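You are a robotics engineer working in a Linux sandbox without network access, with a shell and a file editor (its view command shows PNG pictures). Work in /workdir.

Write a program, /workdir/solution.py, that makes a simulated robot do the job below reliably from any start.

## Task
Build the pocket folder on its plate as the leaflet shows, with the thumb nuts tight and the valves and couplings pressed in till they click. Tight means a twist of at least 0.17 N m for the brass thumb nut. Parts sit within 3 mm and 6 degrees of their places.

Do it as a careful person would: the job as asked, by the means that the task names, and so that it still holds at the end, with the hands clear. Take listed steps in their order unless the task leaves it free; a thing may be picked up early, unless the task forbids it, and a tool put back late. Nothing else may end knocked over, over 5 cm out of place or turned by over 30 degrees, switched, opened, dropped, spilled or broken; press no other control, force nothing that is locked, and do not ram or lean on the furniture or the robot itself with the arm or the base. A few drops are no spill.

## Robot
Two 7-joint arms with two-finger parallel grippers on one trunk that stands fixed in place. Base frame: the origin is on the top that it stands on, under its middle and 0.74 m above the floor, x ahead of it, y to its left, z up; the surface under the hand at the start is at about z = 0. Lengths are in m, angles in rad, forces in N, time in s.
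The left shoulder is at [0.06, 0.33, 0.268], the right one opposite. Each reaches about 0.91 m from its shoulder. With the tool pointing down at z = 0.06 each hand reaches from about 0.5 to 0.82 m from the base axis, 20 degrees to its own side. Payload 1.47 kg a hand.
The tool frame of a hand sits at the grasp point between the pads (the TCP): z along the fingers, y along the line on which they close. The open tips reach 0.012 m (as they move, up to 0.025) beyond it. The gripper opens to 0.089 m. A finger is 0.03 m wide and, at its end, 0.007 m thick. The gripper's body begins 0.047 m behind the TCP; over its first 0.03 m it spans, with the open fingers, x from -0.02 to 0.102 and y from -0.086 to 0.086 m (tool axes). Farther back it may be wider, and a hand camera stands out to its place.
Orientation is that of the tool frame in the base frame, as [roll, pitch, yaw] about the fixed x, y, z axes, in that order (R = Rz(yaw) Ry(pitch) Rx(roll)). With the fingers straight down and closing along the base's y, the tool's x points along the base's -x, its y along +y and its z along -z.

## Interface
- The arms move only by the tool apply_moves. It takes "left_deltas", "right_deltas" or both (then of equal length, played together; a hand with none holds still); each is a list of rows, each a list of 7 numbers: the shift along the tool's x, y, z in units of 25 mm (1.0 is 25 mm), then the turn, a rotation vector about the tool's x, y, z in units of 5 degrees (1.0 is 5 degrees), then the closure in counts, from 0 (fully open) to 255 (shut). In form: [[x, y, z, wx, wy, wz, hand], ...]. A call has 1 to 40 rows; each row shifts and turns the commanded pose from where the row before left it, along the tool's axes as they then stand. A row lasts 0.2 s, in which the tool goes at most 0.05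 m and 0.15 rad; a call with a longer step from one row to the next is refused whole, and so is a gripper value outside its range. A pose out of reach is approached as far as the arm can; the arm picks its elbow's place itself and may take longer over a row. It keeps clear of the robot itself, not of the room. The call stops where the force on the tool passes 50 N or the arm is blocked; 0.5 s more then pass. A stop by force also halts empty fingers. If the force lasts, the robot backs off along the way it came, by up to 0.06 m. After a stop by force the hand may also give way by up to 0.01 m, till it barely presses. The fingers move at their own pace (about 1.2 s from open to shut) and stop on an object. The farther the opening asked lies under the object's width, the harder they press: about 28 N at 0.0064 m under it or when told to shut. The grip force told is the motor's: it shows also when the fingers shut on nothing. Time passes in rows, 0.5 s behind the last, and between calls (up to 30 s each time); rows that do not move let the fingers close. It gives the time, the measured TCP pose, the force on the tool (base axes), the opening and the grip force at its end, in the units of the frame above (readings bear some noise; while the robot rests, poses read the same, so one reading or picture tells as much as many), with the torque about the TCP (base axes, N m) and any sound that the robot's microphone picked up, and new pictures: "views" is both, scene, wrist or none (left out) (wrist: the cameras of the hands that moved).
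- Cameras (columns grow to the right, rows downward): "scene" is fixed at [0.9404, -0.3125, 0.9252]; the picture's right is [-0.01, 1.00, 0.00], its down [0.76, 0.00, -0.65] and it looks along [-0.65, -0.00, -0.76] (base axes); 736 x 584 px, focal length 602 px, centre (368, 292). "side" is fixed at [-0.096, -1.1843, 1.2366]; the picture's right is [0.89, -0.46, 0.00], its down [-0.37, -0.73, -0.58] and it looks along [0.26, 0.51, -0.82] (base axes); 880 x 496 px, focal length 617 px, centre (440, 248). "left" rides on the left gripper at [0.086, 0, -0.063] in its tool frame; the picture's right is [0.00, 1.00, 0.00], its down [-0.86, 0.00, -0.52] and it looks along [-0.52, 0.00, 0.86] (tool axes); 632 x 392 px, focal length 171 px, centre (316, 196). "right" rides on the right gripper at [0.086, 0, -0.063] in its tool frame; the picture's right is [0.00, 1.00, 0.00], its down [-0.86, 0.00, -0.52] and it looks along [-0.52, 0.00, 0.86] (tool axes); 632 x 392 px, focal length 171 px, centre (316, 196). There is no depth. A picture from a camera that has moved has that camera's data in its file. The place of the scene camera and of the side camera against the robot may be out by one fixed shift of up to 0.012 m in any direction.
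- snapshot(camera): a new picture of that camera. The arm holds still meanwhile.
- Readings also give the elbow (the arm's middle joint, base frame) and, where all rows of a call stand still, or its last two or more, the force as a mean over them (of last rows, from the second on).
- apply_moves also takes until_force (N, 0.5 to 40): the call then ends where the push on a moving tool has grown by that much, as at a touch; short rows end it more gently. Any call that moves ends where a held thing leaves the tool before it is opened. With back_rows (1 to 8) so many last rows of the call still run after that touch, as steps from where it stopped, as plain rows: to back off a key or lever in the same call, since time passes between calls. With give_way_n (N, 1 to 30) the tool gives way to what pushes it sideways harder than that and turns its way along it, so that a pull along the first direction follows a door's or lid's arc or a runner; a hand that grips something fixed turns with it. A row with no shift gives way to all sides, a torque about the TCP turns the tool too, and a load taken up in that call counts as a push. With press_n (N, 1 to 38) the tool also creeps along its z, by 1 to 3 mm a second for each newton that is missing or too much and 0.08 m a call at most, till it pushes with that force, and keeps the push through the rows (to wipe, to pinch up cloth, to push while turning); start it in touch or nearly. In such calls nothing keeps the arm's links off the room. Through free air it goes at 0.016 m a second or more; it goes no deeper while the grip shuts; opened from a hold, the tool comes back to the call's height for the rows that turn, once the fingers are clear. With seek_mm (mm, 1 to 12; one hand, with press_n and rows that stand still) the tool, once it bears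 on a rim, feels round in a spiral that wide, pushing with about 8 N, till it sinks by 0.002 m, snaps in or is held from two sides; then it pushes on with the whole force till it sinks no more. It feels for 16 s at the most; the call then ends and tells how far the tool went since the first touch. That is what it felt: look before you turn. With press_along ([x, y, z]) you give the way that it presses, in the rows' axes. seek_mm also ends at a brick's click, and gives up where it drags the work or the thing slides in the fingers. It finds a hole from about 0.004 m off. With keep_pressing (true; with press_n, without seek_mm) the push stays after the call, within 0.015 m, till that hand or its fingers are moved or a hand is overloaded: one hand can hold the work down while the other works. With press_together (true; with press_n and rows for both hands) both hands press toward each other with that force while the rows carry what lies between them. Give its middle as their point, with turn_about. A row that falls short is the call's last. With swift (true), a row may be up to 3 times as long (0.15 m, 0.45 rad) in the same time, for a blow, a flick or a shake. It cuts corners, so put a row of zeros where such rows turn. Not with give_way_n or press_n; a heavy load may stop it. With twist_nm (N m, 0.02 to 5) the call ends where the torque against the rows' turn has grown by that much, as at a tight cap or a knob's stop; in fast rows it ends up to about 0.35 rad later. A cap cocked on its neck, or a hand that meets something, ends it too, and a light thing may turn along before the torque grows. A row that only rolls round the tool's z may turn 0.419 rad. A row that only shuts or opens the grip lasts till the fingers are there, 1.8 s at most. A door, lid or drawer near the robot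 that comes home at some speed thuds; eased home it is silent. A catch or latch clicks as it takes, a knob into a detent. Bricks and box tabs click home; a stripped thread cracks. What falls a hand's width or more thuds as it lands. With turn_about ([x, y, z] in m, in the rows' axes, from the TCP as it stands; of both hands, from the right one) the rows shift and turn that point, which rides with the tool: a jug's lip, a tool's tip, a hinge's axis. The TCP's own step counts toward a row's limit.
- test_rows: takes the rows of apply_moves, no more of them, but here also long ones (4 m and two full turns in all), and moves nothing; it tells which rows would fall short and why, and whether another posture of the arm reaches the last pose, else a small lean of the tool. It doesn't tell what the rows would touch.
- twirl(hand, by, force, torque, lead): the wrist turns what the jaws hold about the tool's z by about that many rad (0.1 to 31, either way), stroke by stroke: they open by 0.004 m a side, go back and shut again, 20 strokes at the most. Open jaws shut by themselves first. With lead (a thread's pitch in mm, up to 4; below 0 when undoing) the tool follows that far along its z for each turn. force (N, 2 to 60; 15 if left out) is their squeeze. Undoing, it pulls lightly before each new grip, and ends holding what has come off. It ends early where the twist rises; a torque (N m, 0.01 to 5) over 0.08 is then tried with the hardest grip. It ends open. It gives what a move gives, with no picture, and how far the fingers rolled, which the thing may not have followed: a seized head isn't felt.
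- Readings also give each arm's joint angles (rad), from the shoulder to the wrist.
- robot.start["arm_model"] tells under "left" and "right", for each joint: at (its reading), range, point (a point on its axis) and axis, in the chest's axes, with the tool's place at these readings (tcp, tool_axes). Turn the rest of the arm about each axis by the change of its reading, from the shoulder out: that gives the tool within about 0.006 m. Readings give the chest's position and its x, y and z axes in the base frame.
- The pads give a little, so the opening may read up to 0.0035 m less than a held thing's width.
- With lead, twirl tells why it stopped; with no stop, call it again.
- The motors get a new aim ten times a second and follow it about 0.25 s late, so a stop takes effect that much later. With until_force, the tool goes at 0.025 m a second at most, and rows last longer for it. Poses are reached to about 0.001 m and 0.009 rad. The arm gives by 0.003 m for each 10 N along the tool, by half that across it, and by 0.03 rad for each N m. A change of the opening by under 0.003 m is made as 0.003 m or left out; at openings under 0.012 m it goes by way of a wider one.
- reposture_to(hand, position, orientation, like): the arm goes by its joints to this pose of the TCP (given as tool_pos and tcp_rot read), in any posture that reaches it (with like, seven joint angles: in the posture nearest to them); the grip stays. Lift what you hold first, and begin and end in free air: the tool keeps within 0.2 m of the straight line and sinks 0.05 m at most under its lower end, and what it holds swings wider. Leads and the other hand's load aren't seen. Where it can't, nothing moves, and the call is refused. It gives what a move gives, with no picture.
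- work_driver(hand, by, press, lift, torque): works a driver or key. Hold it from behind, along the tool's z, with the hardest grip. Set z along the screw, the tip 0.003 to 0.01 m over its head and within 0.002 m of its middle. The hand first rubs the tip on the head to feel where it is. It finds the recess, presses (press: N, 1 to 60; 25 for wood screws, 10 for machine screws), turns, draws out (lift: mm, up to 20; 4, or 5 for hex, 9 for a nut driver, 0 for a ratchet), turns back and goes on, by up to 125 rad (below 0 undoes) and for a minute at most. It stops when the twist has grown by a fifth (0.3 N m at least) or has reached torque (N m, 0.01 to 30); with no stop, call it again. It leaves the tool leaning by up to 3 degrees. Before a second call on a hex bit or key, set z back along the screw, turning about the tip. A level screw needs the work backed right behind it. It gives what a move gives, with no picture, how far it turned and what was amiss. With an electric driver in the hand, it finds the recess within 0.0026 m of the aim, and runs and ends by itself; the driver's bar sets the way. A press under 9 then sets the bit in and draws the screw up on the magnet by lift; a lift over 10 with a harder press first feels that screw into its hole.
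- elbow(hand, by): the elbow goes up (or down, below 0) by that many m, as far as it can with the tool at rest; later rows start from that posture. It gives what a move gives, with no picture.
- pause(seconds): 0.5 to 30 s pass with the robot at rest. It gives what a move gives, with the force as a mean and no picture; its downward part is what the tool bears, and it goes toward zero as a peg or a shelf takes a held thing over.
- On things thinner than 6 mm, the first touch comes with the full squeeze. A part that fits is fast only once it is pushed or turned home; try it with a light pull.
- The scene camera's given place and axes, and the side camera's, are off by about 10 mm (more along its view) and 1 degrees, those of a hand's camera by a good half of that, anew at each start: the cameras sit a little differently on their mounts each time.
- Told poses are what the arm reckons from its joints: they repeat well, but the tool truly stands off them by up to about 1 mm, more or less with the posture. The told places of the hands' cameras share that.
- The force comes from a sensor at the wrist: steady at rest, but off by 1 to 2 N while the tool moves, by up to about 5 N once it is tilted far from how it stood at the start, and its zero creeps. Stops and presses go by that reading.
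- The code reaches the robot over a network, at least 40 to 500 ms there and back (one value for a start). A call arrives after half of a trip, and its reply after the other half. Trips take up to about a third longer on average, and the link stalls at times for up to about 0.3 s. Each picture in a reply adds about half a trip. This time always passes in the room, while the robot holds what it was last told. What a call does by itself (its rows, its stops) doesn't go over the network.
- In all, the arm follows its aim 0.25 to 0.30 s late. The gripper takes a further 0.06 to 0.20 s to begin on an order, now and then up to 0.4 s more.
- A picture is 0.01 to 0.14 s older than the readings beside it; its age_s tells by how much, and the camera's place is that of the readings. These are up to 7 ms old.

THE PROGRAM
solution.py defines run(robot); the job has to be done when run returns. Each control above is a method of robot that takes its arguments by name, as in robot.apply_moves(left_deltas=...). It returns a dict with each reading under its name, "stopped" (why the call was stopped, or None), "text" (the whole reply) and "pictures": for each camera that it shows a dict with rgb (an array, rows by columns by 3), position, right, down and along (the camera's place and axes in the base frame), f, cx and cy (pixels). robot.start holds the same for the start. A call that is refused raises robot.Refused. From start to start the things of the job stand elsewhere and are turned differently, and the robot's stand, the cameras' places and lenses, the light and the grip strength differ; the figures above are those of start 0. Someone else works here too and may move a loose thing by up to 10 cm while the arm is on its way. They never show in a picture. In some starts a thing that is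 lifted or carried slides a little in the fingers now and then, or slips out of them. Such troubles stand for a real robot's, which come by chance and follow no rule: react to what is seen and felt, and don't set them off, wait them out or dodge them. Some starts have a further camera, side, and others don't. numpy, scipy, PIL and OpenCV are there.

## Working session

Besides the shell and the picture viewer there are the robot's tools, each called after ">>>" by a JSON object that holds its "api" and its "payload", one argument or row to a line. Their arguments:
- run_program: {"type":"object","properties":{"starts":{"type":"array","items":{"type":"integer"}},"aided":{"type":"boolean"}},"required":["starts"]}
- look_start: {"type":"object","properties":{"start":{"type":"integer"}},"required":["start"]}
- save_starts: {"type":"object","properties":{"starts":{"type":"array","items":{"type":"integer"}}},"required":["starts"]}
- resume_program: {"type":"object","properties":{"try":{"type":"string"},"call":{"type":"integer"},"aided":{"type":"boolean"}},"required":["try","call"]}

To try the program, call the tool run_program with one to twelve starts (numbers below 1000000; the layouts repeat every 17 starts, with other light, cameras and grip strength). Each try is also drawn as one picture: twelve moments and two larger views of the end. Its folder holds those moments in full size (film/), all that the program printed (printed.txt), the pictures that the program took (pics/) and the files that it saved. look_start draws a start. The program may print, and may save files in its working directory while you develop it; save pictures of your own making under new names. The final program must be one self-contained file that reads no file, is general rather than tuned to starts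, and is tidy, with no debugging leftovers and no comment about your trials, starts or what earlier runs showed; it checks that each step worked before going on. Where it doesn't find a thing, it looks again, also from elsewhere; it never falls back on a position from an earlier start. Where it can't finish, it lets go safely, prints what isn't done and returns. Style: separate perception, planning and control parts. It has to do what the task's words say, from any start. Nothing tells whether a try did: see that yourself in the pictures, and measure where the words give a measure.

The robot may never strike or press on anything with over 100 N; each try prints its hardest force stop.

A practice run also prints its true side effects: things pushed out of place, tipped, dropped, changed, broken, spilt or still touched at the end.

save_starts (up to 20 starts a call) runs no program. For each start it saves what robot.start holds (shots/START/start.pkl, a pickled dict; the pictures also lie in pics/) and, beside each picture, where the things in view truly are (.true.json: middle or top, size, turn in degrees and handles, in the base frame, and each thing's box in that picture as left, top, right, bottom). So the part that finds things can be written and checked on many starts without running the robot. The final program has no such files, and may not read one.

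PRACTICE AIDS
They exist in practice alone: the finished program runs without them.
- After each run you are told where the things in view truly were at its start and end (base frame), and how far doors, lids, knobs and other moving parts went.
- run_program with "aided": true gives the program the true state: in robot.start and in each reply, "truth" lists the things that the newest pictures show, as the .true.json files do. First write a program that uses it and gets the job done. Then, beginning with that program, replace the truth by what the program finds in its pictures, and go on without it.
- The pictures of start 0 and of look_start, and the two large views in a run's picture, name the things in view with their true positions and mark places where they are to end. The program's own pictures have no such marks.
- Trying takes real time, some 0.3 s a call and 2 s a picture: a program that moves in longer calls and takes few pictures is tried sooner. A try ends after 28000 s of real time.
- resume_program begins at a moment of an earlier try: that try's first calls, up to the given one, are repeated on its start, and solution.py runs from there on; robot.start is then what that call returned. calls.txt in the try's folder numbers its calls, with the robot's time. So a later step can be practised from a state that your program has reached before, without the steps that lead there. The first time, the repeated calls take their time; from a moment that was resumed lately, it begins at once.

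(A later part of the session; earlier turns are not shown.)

```bash
cd /workdir && cat src/c3_scene.py src/d1_robot.py src/d2_paths.py
```

```text
class Scene:
    """What is known of the table: the fixtures, the loose parts and the fitted ones."""

    SURE = 6
    HALF_TABLE = (0.42, 0.68)

    def __init__(self, feet):
        self.feet = [Body(FOOT, planar(x, y, 0)) for x, y, _ in feet]
        self.feet.append(Body(MAST_FOOT, np.eye(4)))
        self.plate = self.leaflet = None
        self.loose, self.fitted = [], []
        self.ground = [place_of(foot.pose)[:2] for foot in self.feet]
        self.grid = TableGrid(0.04, 0.007)
        self.unseen = np.ones(self.grid.points.shape[:2], bool)

    @property
    def fixtures(self):
        return self.feet + [body for body in (self.plate, self.leaflet) if body] + self.fitted

    def bodies(self, but=None):
        return [body for body in self.fixtures + self.loose if body is not but]

    def obstacles(self, but=None):
        room = [Body(SURROUNDINGS, self.plate.pose)] if self.plate else []
        return Boxes.joined([body.boxes for body in self.bodies(but) + room])

    def wanted(self, kind):
        return kind.count - sum(thing.kind is kind for thing in self.fitted)

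    def at_hand(self, kind):
        """The loose things of a kind that are best borne out, no more than there can be."""
        things = [thing for thing in self.loose if thing.kind is kind]
        return sorted(things, key=lambda thing: -thing.support)[:self.wanted(kind)]

    def sure(self, kind):
        """Those of them that are borne out well; a plug must have been seen from close by."""
        return [thing for thing in self.at_hand(kind)
                if thing.support > self.SURE and (thing.inspected or kind not in PLUGS)]

    def observe(self, view, around=None, reach=0.16):
        """Brings the loose things up to date with a view, or with its part round a point."""
        low, high = (TableGrid.LOW, TableGrid.HIGH) if around is None \
            else (around[:2] - reach, around[:2] + reach)
        found = detect(view, self.fixtures, low, high)
        for old in list(self.loose):
            if not ((old.middle[:2] > low).all() and (old.middle[:2] < high).all()):
                continue
            new = next((new for new in found if new.kind is old.kind
                        and length(new.middle - old.middle) < 15 * MM), None)
            if new:
                found.remove(new)
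                self._merge(old, new)
            else:
                self._check(view, old)
        for new in found:
            rivals = [old for old in self.loose
                      if covers(view.eye, old, new) or covers(view.eye, new, old)]
            if all(new.support > old.support for old in rivals):
                self.loose = [old for old in self.loose if old not in rivals] + [new]
        self.ground += [thing.middle[:2] for thing in self.loose if thing.support > 3 * self.SURE]
        if around is None:
            self._note_seen(view)

    def confirm(self, view, thing):
        """Measures a thing anew in a close view; tells whether it shows where it should."""
        self.observe(view, thing.middle)
        if thing not in self.loose:
            return False
        evidence, pose = best_fit(view, thing.shape, [thing.pose], others=self.bodies(but=thing),
                                  freedom=lying_play(thing.kind, thing.pose))
        if evidence > thing.kind.chance:
            thing.pose, thing.pixel = pose, min(thing.pixel, view.pixel_size(thing.middle))
        return evidence > thing.kind.chance

    @staticmethod
    def _merge(old, new):
        moved = length(new.middle - old.middle) > 3 * new.pixel + 2 * MM
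        if new.pixel < 1.2 * old.pixel or (moved and new.support > 2 * Scene.SURE):
            old.pose, old.evidence, old.pixel = new.pose, new.evidence, new.pixel
            old.inspected = new.inspected or (old.inspected and not moved)
        old.support += new.support

    def _check(self, view, old):
        """Looks whether a thing is still there, and forgets it if it plainly isn't."""
        others = self.bodies(but=old)
        outline = Outline(view, old.shape, old.pose, others)
        pixel = view.pixel_size(old.middle)
        if outline.share < 0.7 or pixel > max(1.6 * MM, old.pixel) \
                or view.slant(old.middle) > 52 * DEG:
            return
        new = recognise(view, old.kind, [old.pose], old.kind.tones, others)
        if new:
            self._merge(old, new)
        elif outline.evidence() < 0.4 * old.kind.chance and pixel < max(1.2 * old.pixel, 1.25 * MM) \
                or pixel < 0.6 * old.pixel:
            self.loose.remove(old)
        else:
            old.support = old.support / 2 - 2
            if old.support < 0:
                self.loose.remove(old)

    def forget_seen(self):
        self.unseen[:] = True

    def _note_seen(self, view):
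        points = self.grid.points.reshape(-1, 3).astype(float)
        seen = view.shows(points) & (view.pixel_size(points) < 1.8 * MM) \
            & (view.slant(points) < 52 * DEG)
        for body in self.feet + [self.leaflet]:
            seen &= ~body.hides(view.eye, points)
        self.unseen &= ~seen.reshape(self.unseen.shape)

    def next_spot(self, centre, radius, side_sign):
        """Where most of the table round a centre is still unseen, or None."""
        points = self.grid.points
        away = length(points[..., :2] - centre[:2])
        behind = carry(inverse(self.leaflet.pose), points)
        on_table = (np.abs(carry(inverse(self.plate.pose), points))[..., :2] < self.HALF_TABLE).all(-1)
        likely = on_table * np.exp(-(away / radius) ** 2) \
            * ((behind[..., 0] < 0) | (np.abs(behind[..., 1]) > 0.22))
        gain = ndimage.gaussian_filter(likely * self.unseen, 2.5, mode="constant") * self.unseen
        if gain.max() < 0.02:
            return None
        gain[points[..., 1] * side_sign < -0.1] *= 0.3
        spot = points.reshape(-1, 3)[gain.argmax()].astype(float)
        self.unseen &= length(points - spot) > 0.09
        return spot

    def free_spots(self, but=None):
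        """Places on the table with the free room round each."""
        points = self.grid.points.reshape(-1, 3).astype(float)
        ground = np.vstack(self.ground + [carry(self.plate.pose, PLATE.corners)[:, :2]])
        points = points[Delaunay(ground).find_simplex(points[:, :2]) >= 0]
        return points * (1, 1, 0), self.obstacles(but).distances(points).min(0)


# =============================================================================
# Planning
# =============================================================================

JOINT_LOW = np.array([-3.054, -2.025, -3.054, -0.052, -3.054, -0.85, -3.054])
JOINT_HIGH = np.array([3.054, 2.059, 3.054, 3.07, 3.054, 3.107, 3.054])
UPPER_ARM = np.array([0.0525, 0, 0.293])
FOREARM = np.array([-0.0775, 0, 0.3425])
WRIST_TO_TCP = np.array([-0.076, 0, 0.247])
FLANGE = turn(Z, np.pi)

# Balls (x, y, z, radius in mm) that cover the right arm's links, from the foot to the wrist.
LINK_BALLS = [
    [(0, 0, z, 47) for z in (-250, -220, -190, -160, -130)],
    [(0, 0, -110, 47), (0, -20, -60, 47), (0, -20, 0, 47)],
    [(0, 30, 0, 47), (0, 65, 30, 45), (0, 70, 90, 45), (0, 45, 120, 45), (0, 0, 120, 47),
     (0, 0, 170, 45)],
    [(-52, 0, -80, 44), (-40, 10, -40, 44), (0, 25, 0, 44)],
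    [(0, -20, 0, 43), (0, -65, 0, 40), (-40, -65, 40, 40), (-77, -60, 80, 40), (-77, 0, 90, 42),
     (-77, 0, 150, 40)],
    [(0, 0, -170, 40), (0, -20, -120, 37), (0, -55, -70, 30), (0, -62, 0, 36)],
    [(0, 20, 0, 40), (-40, 0, 0, 42), (-76, 0, 0, 40), (-76, 0, 50, 40)],
]
BALL_LINK = np.concatenate([[link] * len(balls) for link, balls in enumerate(LINK_BALLS)])
BALL_PAIRS = np.nonzero(BALL_LINK[:, None] >= BALL_LINK + 3 + (BALL_LINK[:, None] < 5))
MAST_BALLS = MM * np.array(
    [(0, 0, z, 25) for z in range(20, 130, 20)]
    + [(-8 - 152 * s, 0, 120 + 630 * s, 24) for s in np.linspace(0, 1, 24)] + [(-120, 0, 820, 80)])


def turns(axis, angles):
    """A stack of poses, each turned about the y or z axis."""
    a, b = (0, 1) if axis is Z else (2, 0)
    poses = np.zeros(np.shape(angles) + (4, 4)) + np.eye(4)
    poses[..., a, a] = poses[..., b, b] = np.cos(angles)
    poses[..., b, a] = np.sin(angles)
    poses[..., a, b] = -poses[..., b, a]
    return poses


class Linkage:
    """Forward and inverse kinematics of one arm.  Joints count as on the right arm."""

    def __init__(self, side, start):
        mirror = -1 if side == "left" else 1
        self.signs = np.array([mirror, 1, mirror, 1, mirror, 1, mirror])
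        self.shoulder = np.add(start["chest position"], start["arm_model"][side]["point"][1])
        balls = np.concatenate(LINK_BALLS) * MM
        self.centres, self.radii = balls[:, :3] * (1, mirror, 1), balls[:, 3]

    def frames(self, joints):
        """The poses of the foot, the six links and the tool, for rows of joint angles."""
        q = np.atleast_2d(joints).T
        steps = [turns(Z, q[0]), turns(Y, q[1]), turns(Z, q[2]) @ shift(UPPER_ARM),
                 turns(Y, q[3]), shift(FOREARM) @ turns(Z, q[4]), turns(Y, q[5]),
                 shift(WRIST_TO_TCP) @ turns(Z, q[6]) @ FLANGE]
        poses = [np.tile(shift(self.shoulder), (q.shape[1], 1, 1))]
        for step in steps:
            poses.append(poses[-1] @ step)
        return np.stack(poses, 1)

    def tool(self, joints):
        return self.frames(joints)[:, -1]

    def balls(self, frames):
        links = frames[:, BALL_LINK]
        return np.einsum("nbij,bj->nbi", links[..., :3, :3], self.centres) + links[..., :3, 3]

    def solve(self, pose, rolls=np.linspace(-2.85, 2.85, 58), spare=0.1):
        """All postures that reach the pose with the last joint at one of the given angles."""
        sixth = pose @ FLANGE @ turns(Z, -rolls) @ shift(-WRIST_TO_TCP)
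        span = np.einsum("nji,nj->ni", sixth[:, :3, :3], sixth[:, :3, 3] - self.shoulder)
        upper, fore = length(UPPER_ARM), length(FOREARM)
        straight = np.arccos(UPPER_ARM @ FOREARM / (upper * fore))
        found = []
        with np.errstate(invalid="ignore"):
            q4 = straight + np.arccos((length(span) ** 2 - upper ** 2 - fore ** 2)
                                      / (2 * upper * fore))
            local = turns(Y, -q4)[:, :3, :3] @ UPPER_ARM + FOREARM
            spread = np.arccos(local[:, 2] / np.hypot(span[:, 0], span[:, 2]))
            for branch in (spread, -spread):
                q6 = wrap(np.arctan2(-span[:, 0], span[:, 2]) + branch)
                fifth = np.einsum("nij,nj->ni", turns(Y, q6)[:, :3, :3], span)
                q5 = wrap(np.arctan2(0, local[:, 0]) - np.arctan2(fifth[:, 1], fifth[:, 0]))
                third = sixth @ turns(Y, -q6) @ turns(Z, -q5) @ turns(Y, -q4)
                for sign in (1, -1):
                    found.append(np.c_[np.arctan2(sign * third[:, 1, 2], sign * third[:, 0, 2]),
                                       sign * np.arccos(third[:, 2, 2]),
                                       np.arctan2(sign * third[:, 2, 1], -sign * third[:, 2, 0]),
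                                       q4, q5, q6, rolls])
            found = np.vstack(found)
            within = ((found > JOINT_LOW + spare) & (found < JOINT_HIGH - spare)).all(1)
            return found[within & (found[:, 3] > straight + 0.35)]

    def follow(self, joints, poses):
        """The postures in which the arm goes on through nearby poses, or None."""
        postures = []
        for pose in poses:
            found = self.solve(pose, joints[6] + np.linspace(-0.5, 0.5, 21), spare=0.05)
            found = found[np.abs(found - joints).max(1) < 0.8]
            if not len(found):
                return None
            joints = found[length(found - joints).argmin()]
            postures.append(joints)
        return np.array(postures)


class Workspace:
    """Tells how much room an arm has among the things, the robot itself and the room."""

    LIMIT = 0.03
    SELF_MARGIN = 0.012
    LINK_MARGIN = 0.02
    SHY_IN_TRAVEL, SHY_AT_WORK = 0.02, 0.007
    BEHIND = -0.55

    def __init__(self, arm, other_balls, obstacles, floor, opening, load=None):
        self.arm, self.obstacles, self.floor = arm, obstacles, floor
        self.other_balls = other_balls
        self.tool = Boxes.joined([gripper(opening).boxes] + ([load] if load else []))

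    def tool_room(self, poses):
        """The gap between the gripper with its load and the things or the floor set for it."""
        boxes = self.tool.at(poses)
        gaps = np.minimum(boxes.gaps(self.obstacles, self.LIMIT), boxes.floors() - self.floor)
        return gaps.reshape(-1, len(self.tool.poses)).min(1)

    def arm_room(self, joints, shy=SHY_IN_TRAVEL):
        """What is left of the margins round the links; the other arm gets so much more of one."""
        balls = np.vstack([MAST_BALLS, self.other_balls + (0, 0, 0, shy)])
        frames = self.arm.frames(joints)
        centres, radii = self.arm.balls(frames), self.arm.radii
        a, b = BALL_PAIRS
        own = (length(centres[:, a] - centres[:, b]) - radii[a] - radii[b]).min(1)
        outer, outer_radii = centres[:, BALL_LINK > 1], radii[BALL_LINK > 1]
        others = (length(outer[:, :, None] - balls[:, :3]) - balls[:, 3]).min(2)
        near = np.concatenate([centres[:, BALL_LINK < 5],
                               np.zeros((len(frames), 1, 1)) + balls[:, :3]], 1)
        local = (near - frames[:, -1, None, :3, 3]) @ frames[:, -1, :3, :3]
        tool = self.tool.distances(local.reshape(-1, 3)).min(0).reshape(len(frames), -1)
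        tool -= np.r_[radii[BALL_LINK < 5], balls[:, 3]]
        things = np.minimum(outer[..., 0] - self.BEHIND, outer[..., 2])
        tall = self.obstacles[self.obstacles.halves.max(1) > 0.02]
        things = np.minimum(things, tall.distances(outer.reshape(-1, 3))
                            .min(0, initial=1).reshape(things.shape))
        robot = np.min([own, (others - outer_radii).min(1), tool.min(1)], 0)
        return np.minimum(robot - self.SELF_MARGIN,
                          (things - outer_radii).min(1) - self.LINK_MARGIN)

    def postures(self, pose, near, shy=SHY_IN_TRAVEL):
        """Yields free postures at a pose as (cost, joints), the best first and no two alike."""
        joints = self.arm.solve(pose)
        costs = strain(joints) + 0.2 * joint_distance(joints, near)
        rooms = np.full(len(joints), np.nan)
        while costs.min(initial=np.inf) < np.inf:
            best = costs.argmin()
            if np.isnan(rooms[best]):
                batch = np.argsort(np.where(np.isnan(rooms), costs, np.inf))[:24]
                batch = batch[np.isnan(rooms[batch]) & (costs[batch] < np.inf)]
                rooms[batch] = self.arm_room(joints[batch], shy)
                costs[batch] += np.where(rooms[batch] > 0, cramp(rooms[batch]), np.inf)
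            else:
                yield costs[best], joints[best]
                costs[joint_distance(joints, joints[best]) < 0.35] = np.inf


def joint_distance(a, b):
    return length((a - b) * (1, 1, 0.8, 0.8, 0.6, 0.6, 0.3))


def cramp(room):
    return 50 * np.maximum(0.025 - room, 0)


def strain(joints):
    """How awkward postures are: near the joints' ends, with a low elbow or a twisted or flipped wrist."""
    spare = np.minimum(joints - JOINT_LOW, JOINT_HIGH - joints)
    return (3 * np.maximum(0.45 - spare, 0).sum(-1) + 0.25 * np.abs(joints[..., 4])
            + 0.1 * np.abs(joints[..., 2]) + np.maximum(np.abs(joints[..., [2, 4]]) - 1.6, 0).sum(-1)
            + 2 * np.maximum(np.abs(joints[..., 1]) - 0.9, 0)
            + 2 * np.maximum(0.35 - np.abs(np.sin(joints[..., 5])), 0)
            + 1.5 * (joints[..., 5] < 0) + 6 * np.maximum(joints[..., 3] - 2.85, 0))


class PathPlanner:
    """Finds ways through joint space that keep clear of everything."""

    TOOL_MARGIN = 0.015

    def __init__(self, space, start, goal):
        self.space, self.start, self.goal = space, start, goal
        ends = np.array([start, goal])
        self.arm_margin = min(0.01, space.arm_room(ends).min() - 0.002)
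        self.tool_margin = min(self.TOOL_MARGIN,
                               space.tool_room(space.arm.tool(ends)).min() - 0.002)

    def _clear(self, joints):
        """Which postures keep the margins, with the hand low and not pointing up."""
        tools = self.space.arm.tool(joints)
        clear = (tools[:, 2, 2] < 0.4) & (tools[:, 2, 3] < 0.7)
        for check in (lambda: self.space.tool_room(tools[clear]) >= self.tool_margin,
                      lambda: self.space.arm_room(joints[clear]) >= self.arm_margin):
            if clear.any():
                clear[clear] = check()
        return clear

    def _free(self, a, b):
        line = np.linspace(a, b, int(joint_distance(a, b) / 0.04) + 2)
        return self._clear(line[::6]).all() and self._clear(line).all()

    def _waypoints(self, seed, count=120):
        """Postures near the straight way, and easy ones all round with the hand pointing down."""
        random = np.random.default_rng(seed)
        between = self.start + random.uniform(-0.1, 1.1, (2 * count, 1)) * (self.goal - self.start)
        near, easy = between[:count], between[count:]
        near += random.normal(size=near.shape) * random.uniform(0.05, 0.5, (count, 1))
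        easy[:, :5] = np.c_[easy[:, 0], np.zeros((count, 4))] \
            + random.uniform((-1, -1.2, -0.4, 1.3, -0.4), (1, 0.5, 0.4, 2.8, 0.4), (count, 5))
        easy[:, 5] = np.pi - easy[:, 1] - easy[:, 3] + random.uniform(-0.7, 0.4, count)
        points = np.clip(between, JOINT_LOW + 0.15, JOINT_HIGH - 0.15)
        return points[self._clear(points)]

    def plan(self, patience, variant=0):
        """The postures to go through, ending with the goal, or None.  Variants take detours."""
        if not variant and self._free(self.start, self.goal):
            return self._in_pieces([self.start, self.goal])
        points = np.vstack([self.start, self.goal, self._waypoints(variant)])
        places = self.space.arm.tool(points)[:, :3, 3]
        costs = joint_distance(points[:, None], points) + 2 * length(places[:, None] - places) + 0.3
        costs[0, 1] = costs[1, 0] = 0
        free = set()
        for _ in range(patience):
            onward = dijkstra(costs, indices=1, return_predecessors=True)[1]
            path = [0]
            while path[-1] > -1 and path[-1] != 1:
                path.append(onward[path[-1]])
            if path[-1] != 1:
                return None
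            for a, b in reversed(list(zip(path, path[1:]))):
                if (a, b) not in free and not self._free(points[a], points[b]):
                    costs[a, b] = costs[b, a] = 0
                    break
                free.add((a, b))
            else:
                return self._in_pieces(points[path])
        return None

    def _in_pieces(self, path):
        """Cuts a path into pieces in which the tool goes nearly straight and doesn't sink."""
        pieces = []
        for a, b in zip(path, path[1:]):
            places = self.space.arm.tool(np.linspace(a, b, 12))[:, :3, 3]
            along = unit(places[-1] - places[0])
            aside = length(np.cross(places - places[0], along)).max()
            overshoot = length(places - (places[0] + places[-1]) / 2).max() \
                - length(places[-1] - places[0]) / 2
            sink = min(places[0, 2], places[-1, 2]) - places[:, 2].min()
            if max(aside, overshoot) > 0.13 or sink > 0.03:
                pieces += self._in_pieces([a, (a + b) / 2, b])
            else:
                pieces.append(b)
        return pieces


def arm_balls(arm, joints):
    """An arm with its gripper as rows of centre and radius."""
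    frames = arm.frames(joints)
    hand = np.array([(0, 0, -0.14, 0.06), (0, 0, -0.07, 0.09), (0, 0, -0.01, 0.065),
                     (0.08, 0, -0.1, 0.06)])
    return np.r_[np.c_[arm.balls(frames)[0], arm.radii],
                 np.c_[carry(frames[0, -1], hand[:, :3]), hand[:, 3]]]
```

```bash
cd /workdir && cat src/d3_transfers.py src/e1_hand.py
```

```text
SIDES = {"left": 1, "right": -1}
OTHER = {"left": "right", "right": "left"}
TILTS = np.array([0, 15, -15, 30, -30, 45, -38, 58]) * DEG
PARTS_HEIGHT, TRAVEL_HEIGHT, LEAFLET_HEIGHT = 0.035, 0.085, 0.29
HOVER, RELEASE = 0.045, 7 * MM
NUT_WIDTH, NUT_GRIP = 23.5 * MM, 4 * MM

# A grip gives the tool's pose in the thing's frame.  An approach leads to the tool's pose at
# a thing or a seat, from a hover that lies one step back.  A station adds the hand, its posture
# over the hover at the height at which it travels, and its posture at the approach's end.
Grip = namedtuple("Grip", "cost tool width")
Approach = namedtuple("Approach", "cost pose back opening")
Station = namedtuple("Station", "cost approach side joints low")
Transfer = namedtuple("Transfer", "cost thing grip station goals")


def by_cost(options):
    return sorted(options, key=lambda option: option[0])


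def distance_between(a, b):
    """How far two poses lie apart; a turn counts as the way that it takes 50 mm from its axis."""
    six = untwist(inverse(a) @ b)
    return length(six[:3]) + 0.05 * length(six[3:])


def pad_point(tilt, sunk, tip):
    """The middle of the level line across a pad that runs so far above its lowest corner."""
    rise = abs(np.sin(tilt))
    along = min(sunk / max(rise, 1e-9), 2 * PAD_HALF)
    back = (sunk + max(sunk - 2 * PAD_HALF * rise, 0)) / np.cos(tilt) / 2
    return np.array([np.sign(tilt) * (along / 2 - PAD_HALF), 0, tip - back])


def grips(thing):
    """The ways to take a thing as it lies."""
    floor = carry(thing.pose, thing.shape.corners)[:, 2].min()
    surface = np.vstack([thing.shape.points, thing.shape.corners])
    for site in thing.kind.sites:
        axis, point = thing.pose[:3, :3] @ site.axis, carry(thing.pose, np.multiply(site.point, MM))
        if abs(axis[2]) > 0.35:
            continue
        width, deepest = site.width * MM, min(site.deepest * MM, point[2] - floor - 1.5 * MM)
        shares = (0, 0.5, -0.5, 1, -1) if site.reach > 5 else (0,)
        for across, tilt, share in itertools.product((axis, -axis), TILTS, shares):
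            ahead = unit(np.cross(across, -Z))
            level = frame(np.column_stack([ahead, across, np.cross(ahead, across)]),
                          point + share * site.reach * MM * ahead)
            sunk = min(site.depth * MM + PAD_HALF * abs(np.sin(tilt)), deepest)
            tool = inverse(thing.pose) @ level @ turn(Y, tilt) \
                @ shift(-pad_point(tilt, sunk, tip_reach(width)))
            if gripper(width + 2 * MM).boxes.at(tool).distances(surface).min() > 0:
                yield Grip(site.cost + 2 * abs(tilt) + 0.6 * abs(share), tool, width)


def elbow_room(pose, back, opening, obstacles):
    """What is left of the gripper's margins, 4 mm at most, on its way from a hover to a pose."""
    boxes = gripper(opening).boxes
    margins = np.where(np.arange(len(boxes.poses)) < FINGER_BOXES, 0.7 * MM, 4 * MM)
    if (boxes.at(pose).floors() < margins).any():
        return -np.inf
    room = 4 * MM
    for shares in ([0], [0.15, 0.35, 0.65, 1]):
        if room > -MM:
            gaps = boxes.at([shift(share * back) @ pose for share in shares]).gaps(obstacles, 8 * MM)
            room = min(room, (gaps.reshape(len(shares), -1) - margins).min())
    return room


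def tightness(room):
    return 0.25 * (4 - room / MM)


def approach_to_take(thing, grip, obstacles):
    """The way in for the open fingers, along them or from straight above, or None."""
    pose = thing.pose @ grip.tool
    backs = [-0.06 * pose[:3, 2]] * bool(pose[2, 2] > -0.98) + [HOVER * Z]
    for spare, back in itertools.product((12 * MM, 7 * MM), backs):
        room = min(elbow_room(pose, back, grip.width + spare, obstacles), spare - 6 * MM)
        if room > 0 and thing.boxes.at([shift(share * back) for share in (0.3, 0.6, 1)]) \
                .gaps(obstacles, MM).min() > 0:
            return Approach(tightness(room), pose, back, grip.width + spare)
    return None


def approaches_to_leave(kind, grip, goals, obstacles, least=0.0):
    """The ways down to those of the goals at which the fingers can open."""
    found = []
    for goal in goals:
        pose, back = goal @ grip.tool, max(HOVER, kind.entry + 0.012) * Z
        lean = np.pi - lean_of(pose)
        if lean > 65 * DEG:
            continue
        room = elbow_room(pose, back, grip.width + RELEASE, obstacles)
        if room > least:
            found.append(Approach(lean + tightness(room), pose, back, grip.width + RELEASE))
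    return by_cost(found)


def spins(kind, seat):
    """The poses that do for a seat."""
    count = 24 if kind in PLUGS else 12 if kind.is_round else 1
    return [seat @ turn(Z, 2 * np.pi * k / count) for k in range(count)]


class Planner:
    """Chooses hands, grips and postures.  The hand that doesn't work is taken to be parked."""

    def __init__(self, scene, arms, parked):
        self.scene, self.arms, self.parked = scene, arms, parked
        self.failures = []
        self._stations = {}

    def choose_parking(self):
        """Has each arm wait turned outward, as far back as its surroundings need."""
        for side, arm in self.arms.items():
            space = self.space(side, FULL_OPENING, self.scene.obstacles())
            for yaw in SIDES[side] * np.array([90, 115, 140]) * DEG:
                pose = planar(*arm.shoulder[:2], yaw) @ shift((0.37, 0, 0.38)) @ pointing(0)
                if space.tool_room(pose)[0] >= space.LIMIT:
                    break
            postures = arm.solve(pose)
            self.parked[side] = postures[strain(postures).argmin()]

    def space(self, side, opening, obstacles, load=None, other_joints=None):
        other = OTHER[side]
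        joints = self.parked[other] if other_joints is None else other_joints
        floor = PARTS_HEIGHT if self.scene.leaflet else LEAFLET_HEIGHT
        return Workspace(self.arms[side], arm_balls(self.arms[other], joints), obstacles, floor,
                         opening, load)

    def nearer_side(self, point):
        return min(SIDES, key=lambda side: length(point[:2] - self.arms[side].shoulder[:2]))

    def lookouts(self, side, opening, mount, spot, distance, near, yaws, tilts, overhead):
        """Postures in which the hand's camera faces a spot or is right over it, the best first."""
        space = self.space(side, opening, self.scene.obstacles())
        found = []
        for (rank, tilt), yaw in itertools.product(enumerate(tilts), yaws):
            camera = pointing(yaw, tilt) @ mount
            eye = spot + distance * (Z if overhead else -camera[:3, 2])
            pose = shift(eye - place_of(camera)) @ pointing(yaw, tilt)
            if len(found) < 12 and space.tool_room(pose)[0] > 0.02:
                found += [(cost + 0.6 * min(rank, 1) + self._doubt(side, joints), joints)
                          for cost, joints in itertools.islice(space.postures(pose, near), 1)]
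        return [joints for _, joints in by_cost(found)]

    def _station(self, side, approach, load, obstacles, near):
        """How an arm gets down along an approach from the height at which it travels, or None."""
        key = side, approach.opening, (np.round([*approach.pose.flat, *approach.back], 4) + 0).tobytes()
        if key not in self._stations:
            space = self.space(side, approach.opening, obstacles, load)
            self._stations[key] = self._way_down(side, space, approach, near)
        return self._stations[key]

    def _way_down(self, side, space, approach, near):
        hover = shift(approach.back) @ approach.pose
        rise = max(TRAVEL_HEIGHT - space.tool.at(hover).floors().min(), 0) * Z
        ways = [[shift(share * (rise + retreat * self.away_from_other(side, hover))) @ hover
                 for share in (0, 0.33, 0.67, 1)] for retreat in (0, 0.03, 0.06)]
        ways = [way for way in ways
                if space.tool.at(way).gaps(space.obstacles, space.LIMIT).min() > 2 * MM]
        lows = space.postures(approach.pose, near, space.SHY_AT_WORK)
        found = []
        for cost, low in itertools.islice(lows, 4 if ways else 0):
            for way in ways:
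                postures = space.arm.follow(low, way)
                if postures is None or space.arm_room(postures, space.SHY_AT_WORK).min() < 0:
                    continue
                room, doubt = space.arm_room(postures[-1])[0], self._doubt(side, postures[-1])
                if room > 0 and doubt < np.inf:
                    total = cost + approach.cost + cramp(room) + cramp(space.tool_room(way[-1])[0])
                    found.append(Station(total + doubt, approach, side, postures[-1], low))
                    if not doubt:
                        return by_cost(found)[0]
                    break
        return by_cost(found)[0] if found else None

    def _doubt(self, side, joints):
        """What it costs that postures like this one have failed; twice is once too often."""
        failed = sum(side == where and joint_distance(tried, joints) < 0.3
                     for where, tried in self.failures)
        return 3 * failed if failed < 2 else np.inf

    def away_from_other(self, side, pose):
        return unit((place_of(pose) - self.arms[OTHER[side]].shoulder) * (1, 1, 0))

    def _stations_for(self, side, approaches, load, obstacles, near):
        return by_cost(filter(None, (self._station(side, approach, load, obstacles, near)
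                                     for approach in approaches)))

    def placings(self, side, held, width, goals, near):
        """The stations at which a held thing, given in the tool's frame, comes to one of the goals."""
        self._stations.clear()
        obstacles = self.scene.obstacles()
        ends = approaches_to_leave(held.kind, Grip(0, inverse(held.pose), width), goals, obstacles)
        return self._stations_for(side, ends, held.boxes, obstacles, near)

    def transfer(self, things, goals, postures, enough=8):
        """The best way to bring one of the things to one of the goals, or None."""
        self._stations.clear()
        around = {thing: self.scene.obstacles(but=thing) for thing in things}
        found = []
        for _, grip, thing in by_cost((grip.cost, grip, thing)
                                      for thing in things for grip in grips(thing)):
            if len(found) >= enough or any(plan.cost < grip.cost + 1 for plan in found):
                break
            obstacles, load = around[thing], thing.shape.boxes.at(inverse(grip.tool))
            start = approach_to_take(thing, grip, obstacles)
            ends = start and approaches_to_leave(thing.kind, grip, goals, obstacles)
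            for side, near in postures.items() if ends else ():
                take = self._station(side, start, load, obstacles, near)
                leave = take and self._stations_for(side, ends, load, obstacles, take.joints)
                if leave:
                    found.append(Transfer(grip.cost + take.cost + leave[0].cost, thing, grip, take, goals))
        return by_cost(found)[0] if found else None

    def overheads(self, thing, height, opening, postures):
        """The stations at which the fingertips, pointing down, stand so high over a fitted thing's origin."""
        self._stations.clear()
        obstacles = self.scene.obstacles(but=thing)
        tool = raised(shift(place_of(thing.pose)), height + tip_reach(opening))
        approaches = [Approach(0, tool @ pointing(yaw), HOVER * Z, opening)
                      for yaw in np.arange(0, 360, 30) * DEG]
        return by_cost(station for side, near in postures.items()
                       for station in self._stations_for(side, approaches, None, obstacles, near))

    def turnings(self, nut, postures):
        """The stations from which a nut can be turned, each with how far the hand may roll either way."""
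        obstacles, opening = self.scene.obstacles(but=nut), NUT_WIDTH + 10 * MM
        found = []
        for station in self.overheads(nut, NUT_GRIP, opening, postures):
            space = self.space(station.side, opening, obstacles)
            rolls = np.arange(1, 7) * 0.2
            joints = station.low + np.outer(np.r_[rolls, -rolls], np.eye(7)[6])
            gaps = space.tool.at(space.arm.tool(joints)).gaps(obstacles, space.LIMIT)
            free = (space.arm_room(joints) > 3 * MM) & (np.abs(joints[:, 6]) < 2.8) \
                & (gaps.reshape(len(joints), -1)[:, :FINGER_BOXES].min(1) > MM) \
                & (gaps.reshape(len(joints), -1)[:, FINGER_BOXES:].min(1) > 8 * MM)
            roll = 0.2 * np.cumprod(free.reshape(2, -1).all(0)).sum()
            found += [(station.cost + 1.5 / roll, station, roll)] if roll else []
        return [option[1:] for option in by_cost(found)]

    def resting_poses(self, kind, but=None, count=5):
        """For each of the best free spots on the table, the poses in which a thing may lie there."""
        points, room = self.scene.free_spots(but)
        reach = np.min([np.abs(length(points[:, :2] - arm.shoulder[:2]) - 0.4)
                        for arm in self.arms.values()], 0)
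        room = room - kind.shape.radius
        score = np.where(room > 0.015, np.minimum(room, 0.1) - 0.25 * reach
                         - 0.05 * length(points - place_of(self.scene.plate.pose)), -np.inf)
        for _ in range(count):
            if score.max() > -np.inf:
                spot = points[score.argmax()]
                score[length(points - spot) < 0.1] = -np.inf
                yield [planar(*spot[:2], yaw) @ rest for rest in kind.rests
                       for yaw in np.arange(0, 360, 30) * DEG]

    def relay(self, things, goals, postures):
        """A transfer that lays one of the things down where it can be taken as the goals need."""
        for thing in things:
            for poses in self.resting_poses(thing.kind, but=thing):
                if not self.transfer([thing], poses, postures, 1):
                    continue
                onward = [(self.transfer([Thing(thing.kind, pose)], goals, postures, 2), pose)
                          for pose in poses]
                onward = by_cost((plan.cost, pose) for plan, pose in onward if plan)
                for count in (2, len(onward)) if onward else ():
                    plan = self.transfer([thing], [pose for _, pose in onward[:count]], postures)
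                    if plan:
                        return plan
        return None


# =============================================================================
# Control
# =============================================================================

class Setback(Exception):
    """A step didn't work; the message tells how."""


class Slip(Setback):
    """The held thing has left the fingers."""


class Hopeless(Exception):
    """A step can't be done."""


class Hand:
    """One arm with its gripper and camera.  Both hands share the newest readings."""

    ROW_SHIFT, ROW_TURN = 0.025, 5 * DEG
    GIVE = 0.3 * MM
    SQUEEZE = 7 * MM
    TOUCH, PUSH = 5, 41

    def __init__(self, robot, side, readings):
        self.robot, self.side, self.readings = robot, side, readings
        self.arm = Linkage(side, robot.start)
        self.mount = inverse(self.pose) @ camera_pose(robot.start["pictures"][side])
        self.correction = np.eye(4)
        self.aim, self.asked = self.pose, self.opening
        self.held, self.held_width = None, 0.0
        self._unloaded = 0.0

    def _read(self, name):
        return np.array(self.readings[f"{self.side}_{name}"])

    @property
    def pose(self):
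        return frame(Rotation.from_euler("xyz", self._read("tcp_rot")).as_matrix(),
                     self._read("tool_pos"))

    @property
    def joints(self):
        return self._read("joint angles") * self.arm.signs

    @property
    def opening(self):
        return float(self._read("grip_width"))

    @property
    def force(self):
        return self._read("contact_force")

    @property
    def load_pose(self):
        return self.pose @ self.held.pose

    def pose_for(self, load_pose):
        return load_pose @ inverse(self.held.pose)

    def _note(self, reply, goal=None, slack=1.5 * MM):
        """Keeps the readings, and the commanded pose as far as it is known."""
        self.readings.update(reply)
        off = np.full(6, np.inf) if goal is None else untwist(inverse(goal) @ self.pose)
        slack += 1.5 * self.GIVE * max(length(self.force) - 2, 0)
        reached = length(off[:3]) < slack and length(off[3:]) < 10 * slack
        self.aim = goal if reached and not reply["stopped"] else self.pose
        if self.held and (self.opening < self.held_width - 2.5 * MM
                          or "left the tool" in (reply["stopped"] or "")):
            name, self.held = self.held.kind.name, None
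            raise Slip(f"the {name} slipped out of the fingers")
        return reply

    def _rows(self, goal, step, roll=0.1):
        away = place_of(goal) - place_of(self.aim)
        turning = untwist(inverse(self.aim) @ goal)[3:]
        count = int(np.clip(np.ceil(max(length(away) / step, length(turning) / roll)), 1, 37))
        rows, pose = [], self.aim
        for _ in range(count):
            six = np.r_[away @ pose[:3, :3], turning] / count
            rows.append(np.r_[six[:3] / self.ROW_SHIFT, six[3:] / self.ROW_TURN])
            pose = pose @ twist(six)
        return rows

    def _play(self, rows, goal, **options):
        closure = np.clip(255 * (1 - self.asked / FULL_OPENING), 0, 255)
        rows = [np.r_[row, closure].tolist() for row in rows]
        return self._note(self.robot.apply_moves(**{f"{self.side}_deltas": rows}, **options), goal)

    def move(self, goal, step=0.025, **options):
        """Goes straight to a pose and comes to rest there."""
        return self._play(self._rows(goal, step) + [np.zeros(6)] * 2, goal, **options)

    def reach(self, goal, step=0.025, **options):
        """Like move, through free air: not to get there is a setback."""
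        for _ in range(3):
            if self.move(goal, step, **options)["stopped"]:
                raise Setback(f"the {self.side} hand met something on its way")
            if self.aim is goal:
                self._unloaded = self.force[2]
                return
        raise Setback(f"the {self.side} hand fell short of its goal")

    def touch(self, goal):
        """Goes slowly toward a pose till something is met; tells whether something was."""
        return bool(self.move(goal, 2.5 * MM, until_force=self.TOUCH)["stopped"])

    def set_opening(self, opening):
        if abs(opening - self.asked) > MM:
            self.asked = opening
            self._play([np.zeros(6)], self.aim)

    def squeeze(self, width):
        """Shuts the fingers on a thing of that width."""
        self.set_opening(width - self.SQUEEZE)
        if not -4 * MM < self.opening - width < 2 * MM:
            self._play([np.zeros(6)] * 4, self.aim)
        if not -4 * MM < self.opening - width < 2 * MM:
            raise Setback(f"the fingers shut to {self.opening / MM:.1f} mm, not {width / MM:.1f} mm")

    def grasp(self, kind, grip, planned):
        """Takes hold of a thing with a grip that was planned for the given pose of the tool."""
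        self.squeeze(grip.width)
        along_pads = untwist(inverse(self.pose) @ planned) * (1, 0, 1, 0, 1, 0)
        self.held = Thing(kind, twist(along_pads) @ inverse(grip.tool))
        self.held_width = self.opening

    def let_go(self, opening):
        self.held = None
        self.set_opening(opening)

    def go_by_joints(self, joints):
        goal = self.arm.tool(joints)[0]
        return self._note(self.robot.reposture_to(
            hand=self.side, position=place_of(goal).tolist(),
            orientation=Rotation.from_matrix(goal[:3, :3]).as_euler("xyz").tolist(),
            like=(joints * self.arm.signs).tolist()), goal, slack=8 * MM)

    def bear_down(self, **options):
        """Presses down lightly for a moment, then takes the pressure off again."""
        self._play([np.zeros(6)] * 5, None, press_n=9, press_along=(-self.pose[2, :3]).tolist(),
                   **options)
        self._ease_off()

    def _ease_off(self):
        self.aim = raised(self.pose, -self.GIVE * max(self.force[2] - self._unloaded, 0))
        self.move(self.pose)

    def push_till_click(self, lowest):
        """Pushes down by steps, not below a height, and eases off; tells whether it clicked."""
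        clicked, aim = False, self.aim
        while not clicked and self.force[2] - self._unloaded < self.PUSH and self.pose[2, 3] > lowest:
            self.aim, aim = aim, raised(aim, -1.5 * MM)
            reply = self.move(aim)
            clicked = "heard: snap" in reply["text"] or "heard: click" in reply["text"]
            if reply["stopped"]:
                return clicked
        self.aim = aim
        self.move(shift(place_of(self.pose) - place_of(aim)) @ aim)
        return clicked

    def roll(self, goal, **options):
        """Turns about the fingers' direction to a pose; tells whether the call ran to its end."""
        rise = self._rows(raised(self.aim, goal[2, 3] - self.aim[2, 3]), 0.025)
        angle = untwist(inverse(self.aim) @ goal)[5]
        count = int(np.ceil(abs(angle) / 0.3 + 1e-6))
        rows = [np.r_[0, 0, 0, 0, 0, angle / count / self.ROW_TURN]] * count
        return not self._play(rise + rows + [np.zeros(6)], goal, **options)["stopped"]

    def picture(self):
        reply = self.robot.snapshot(camera=self.side)
        return reply["pictures"][self.side]
```

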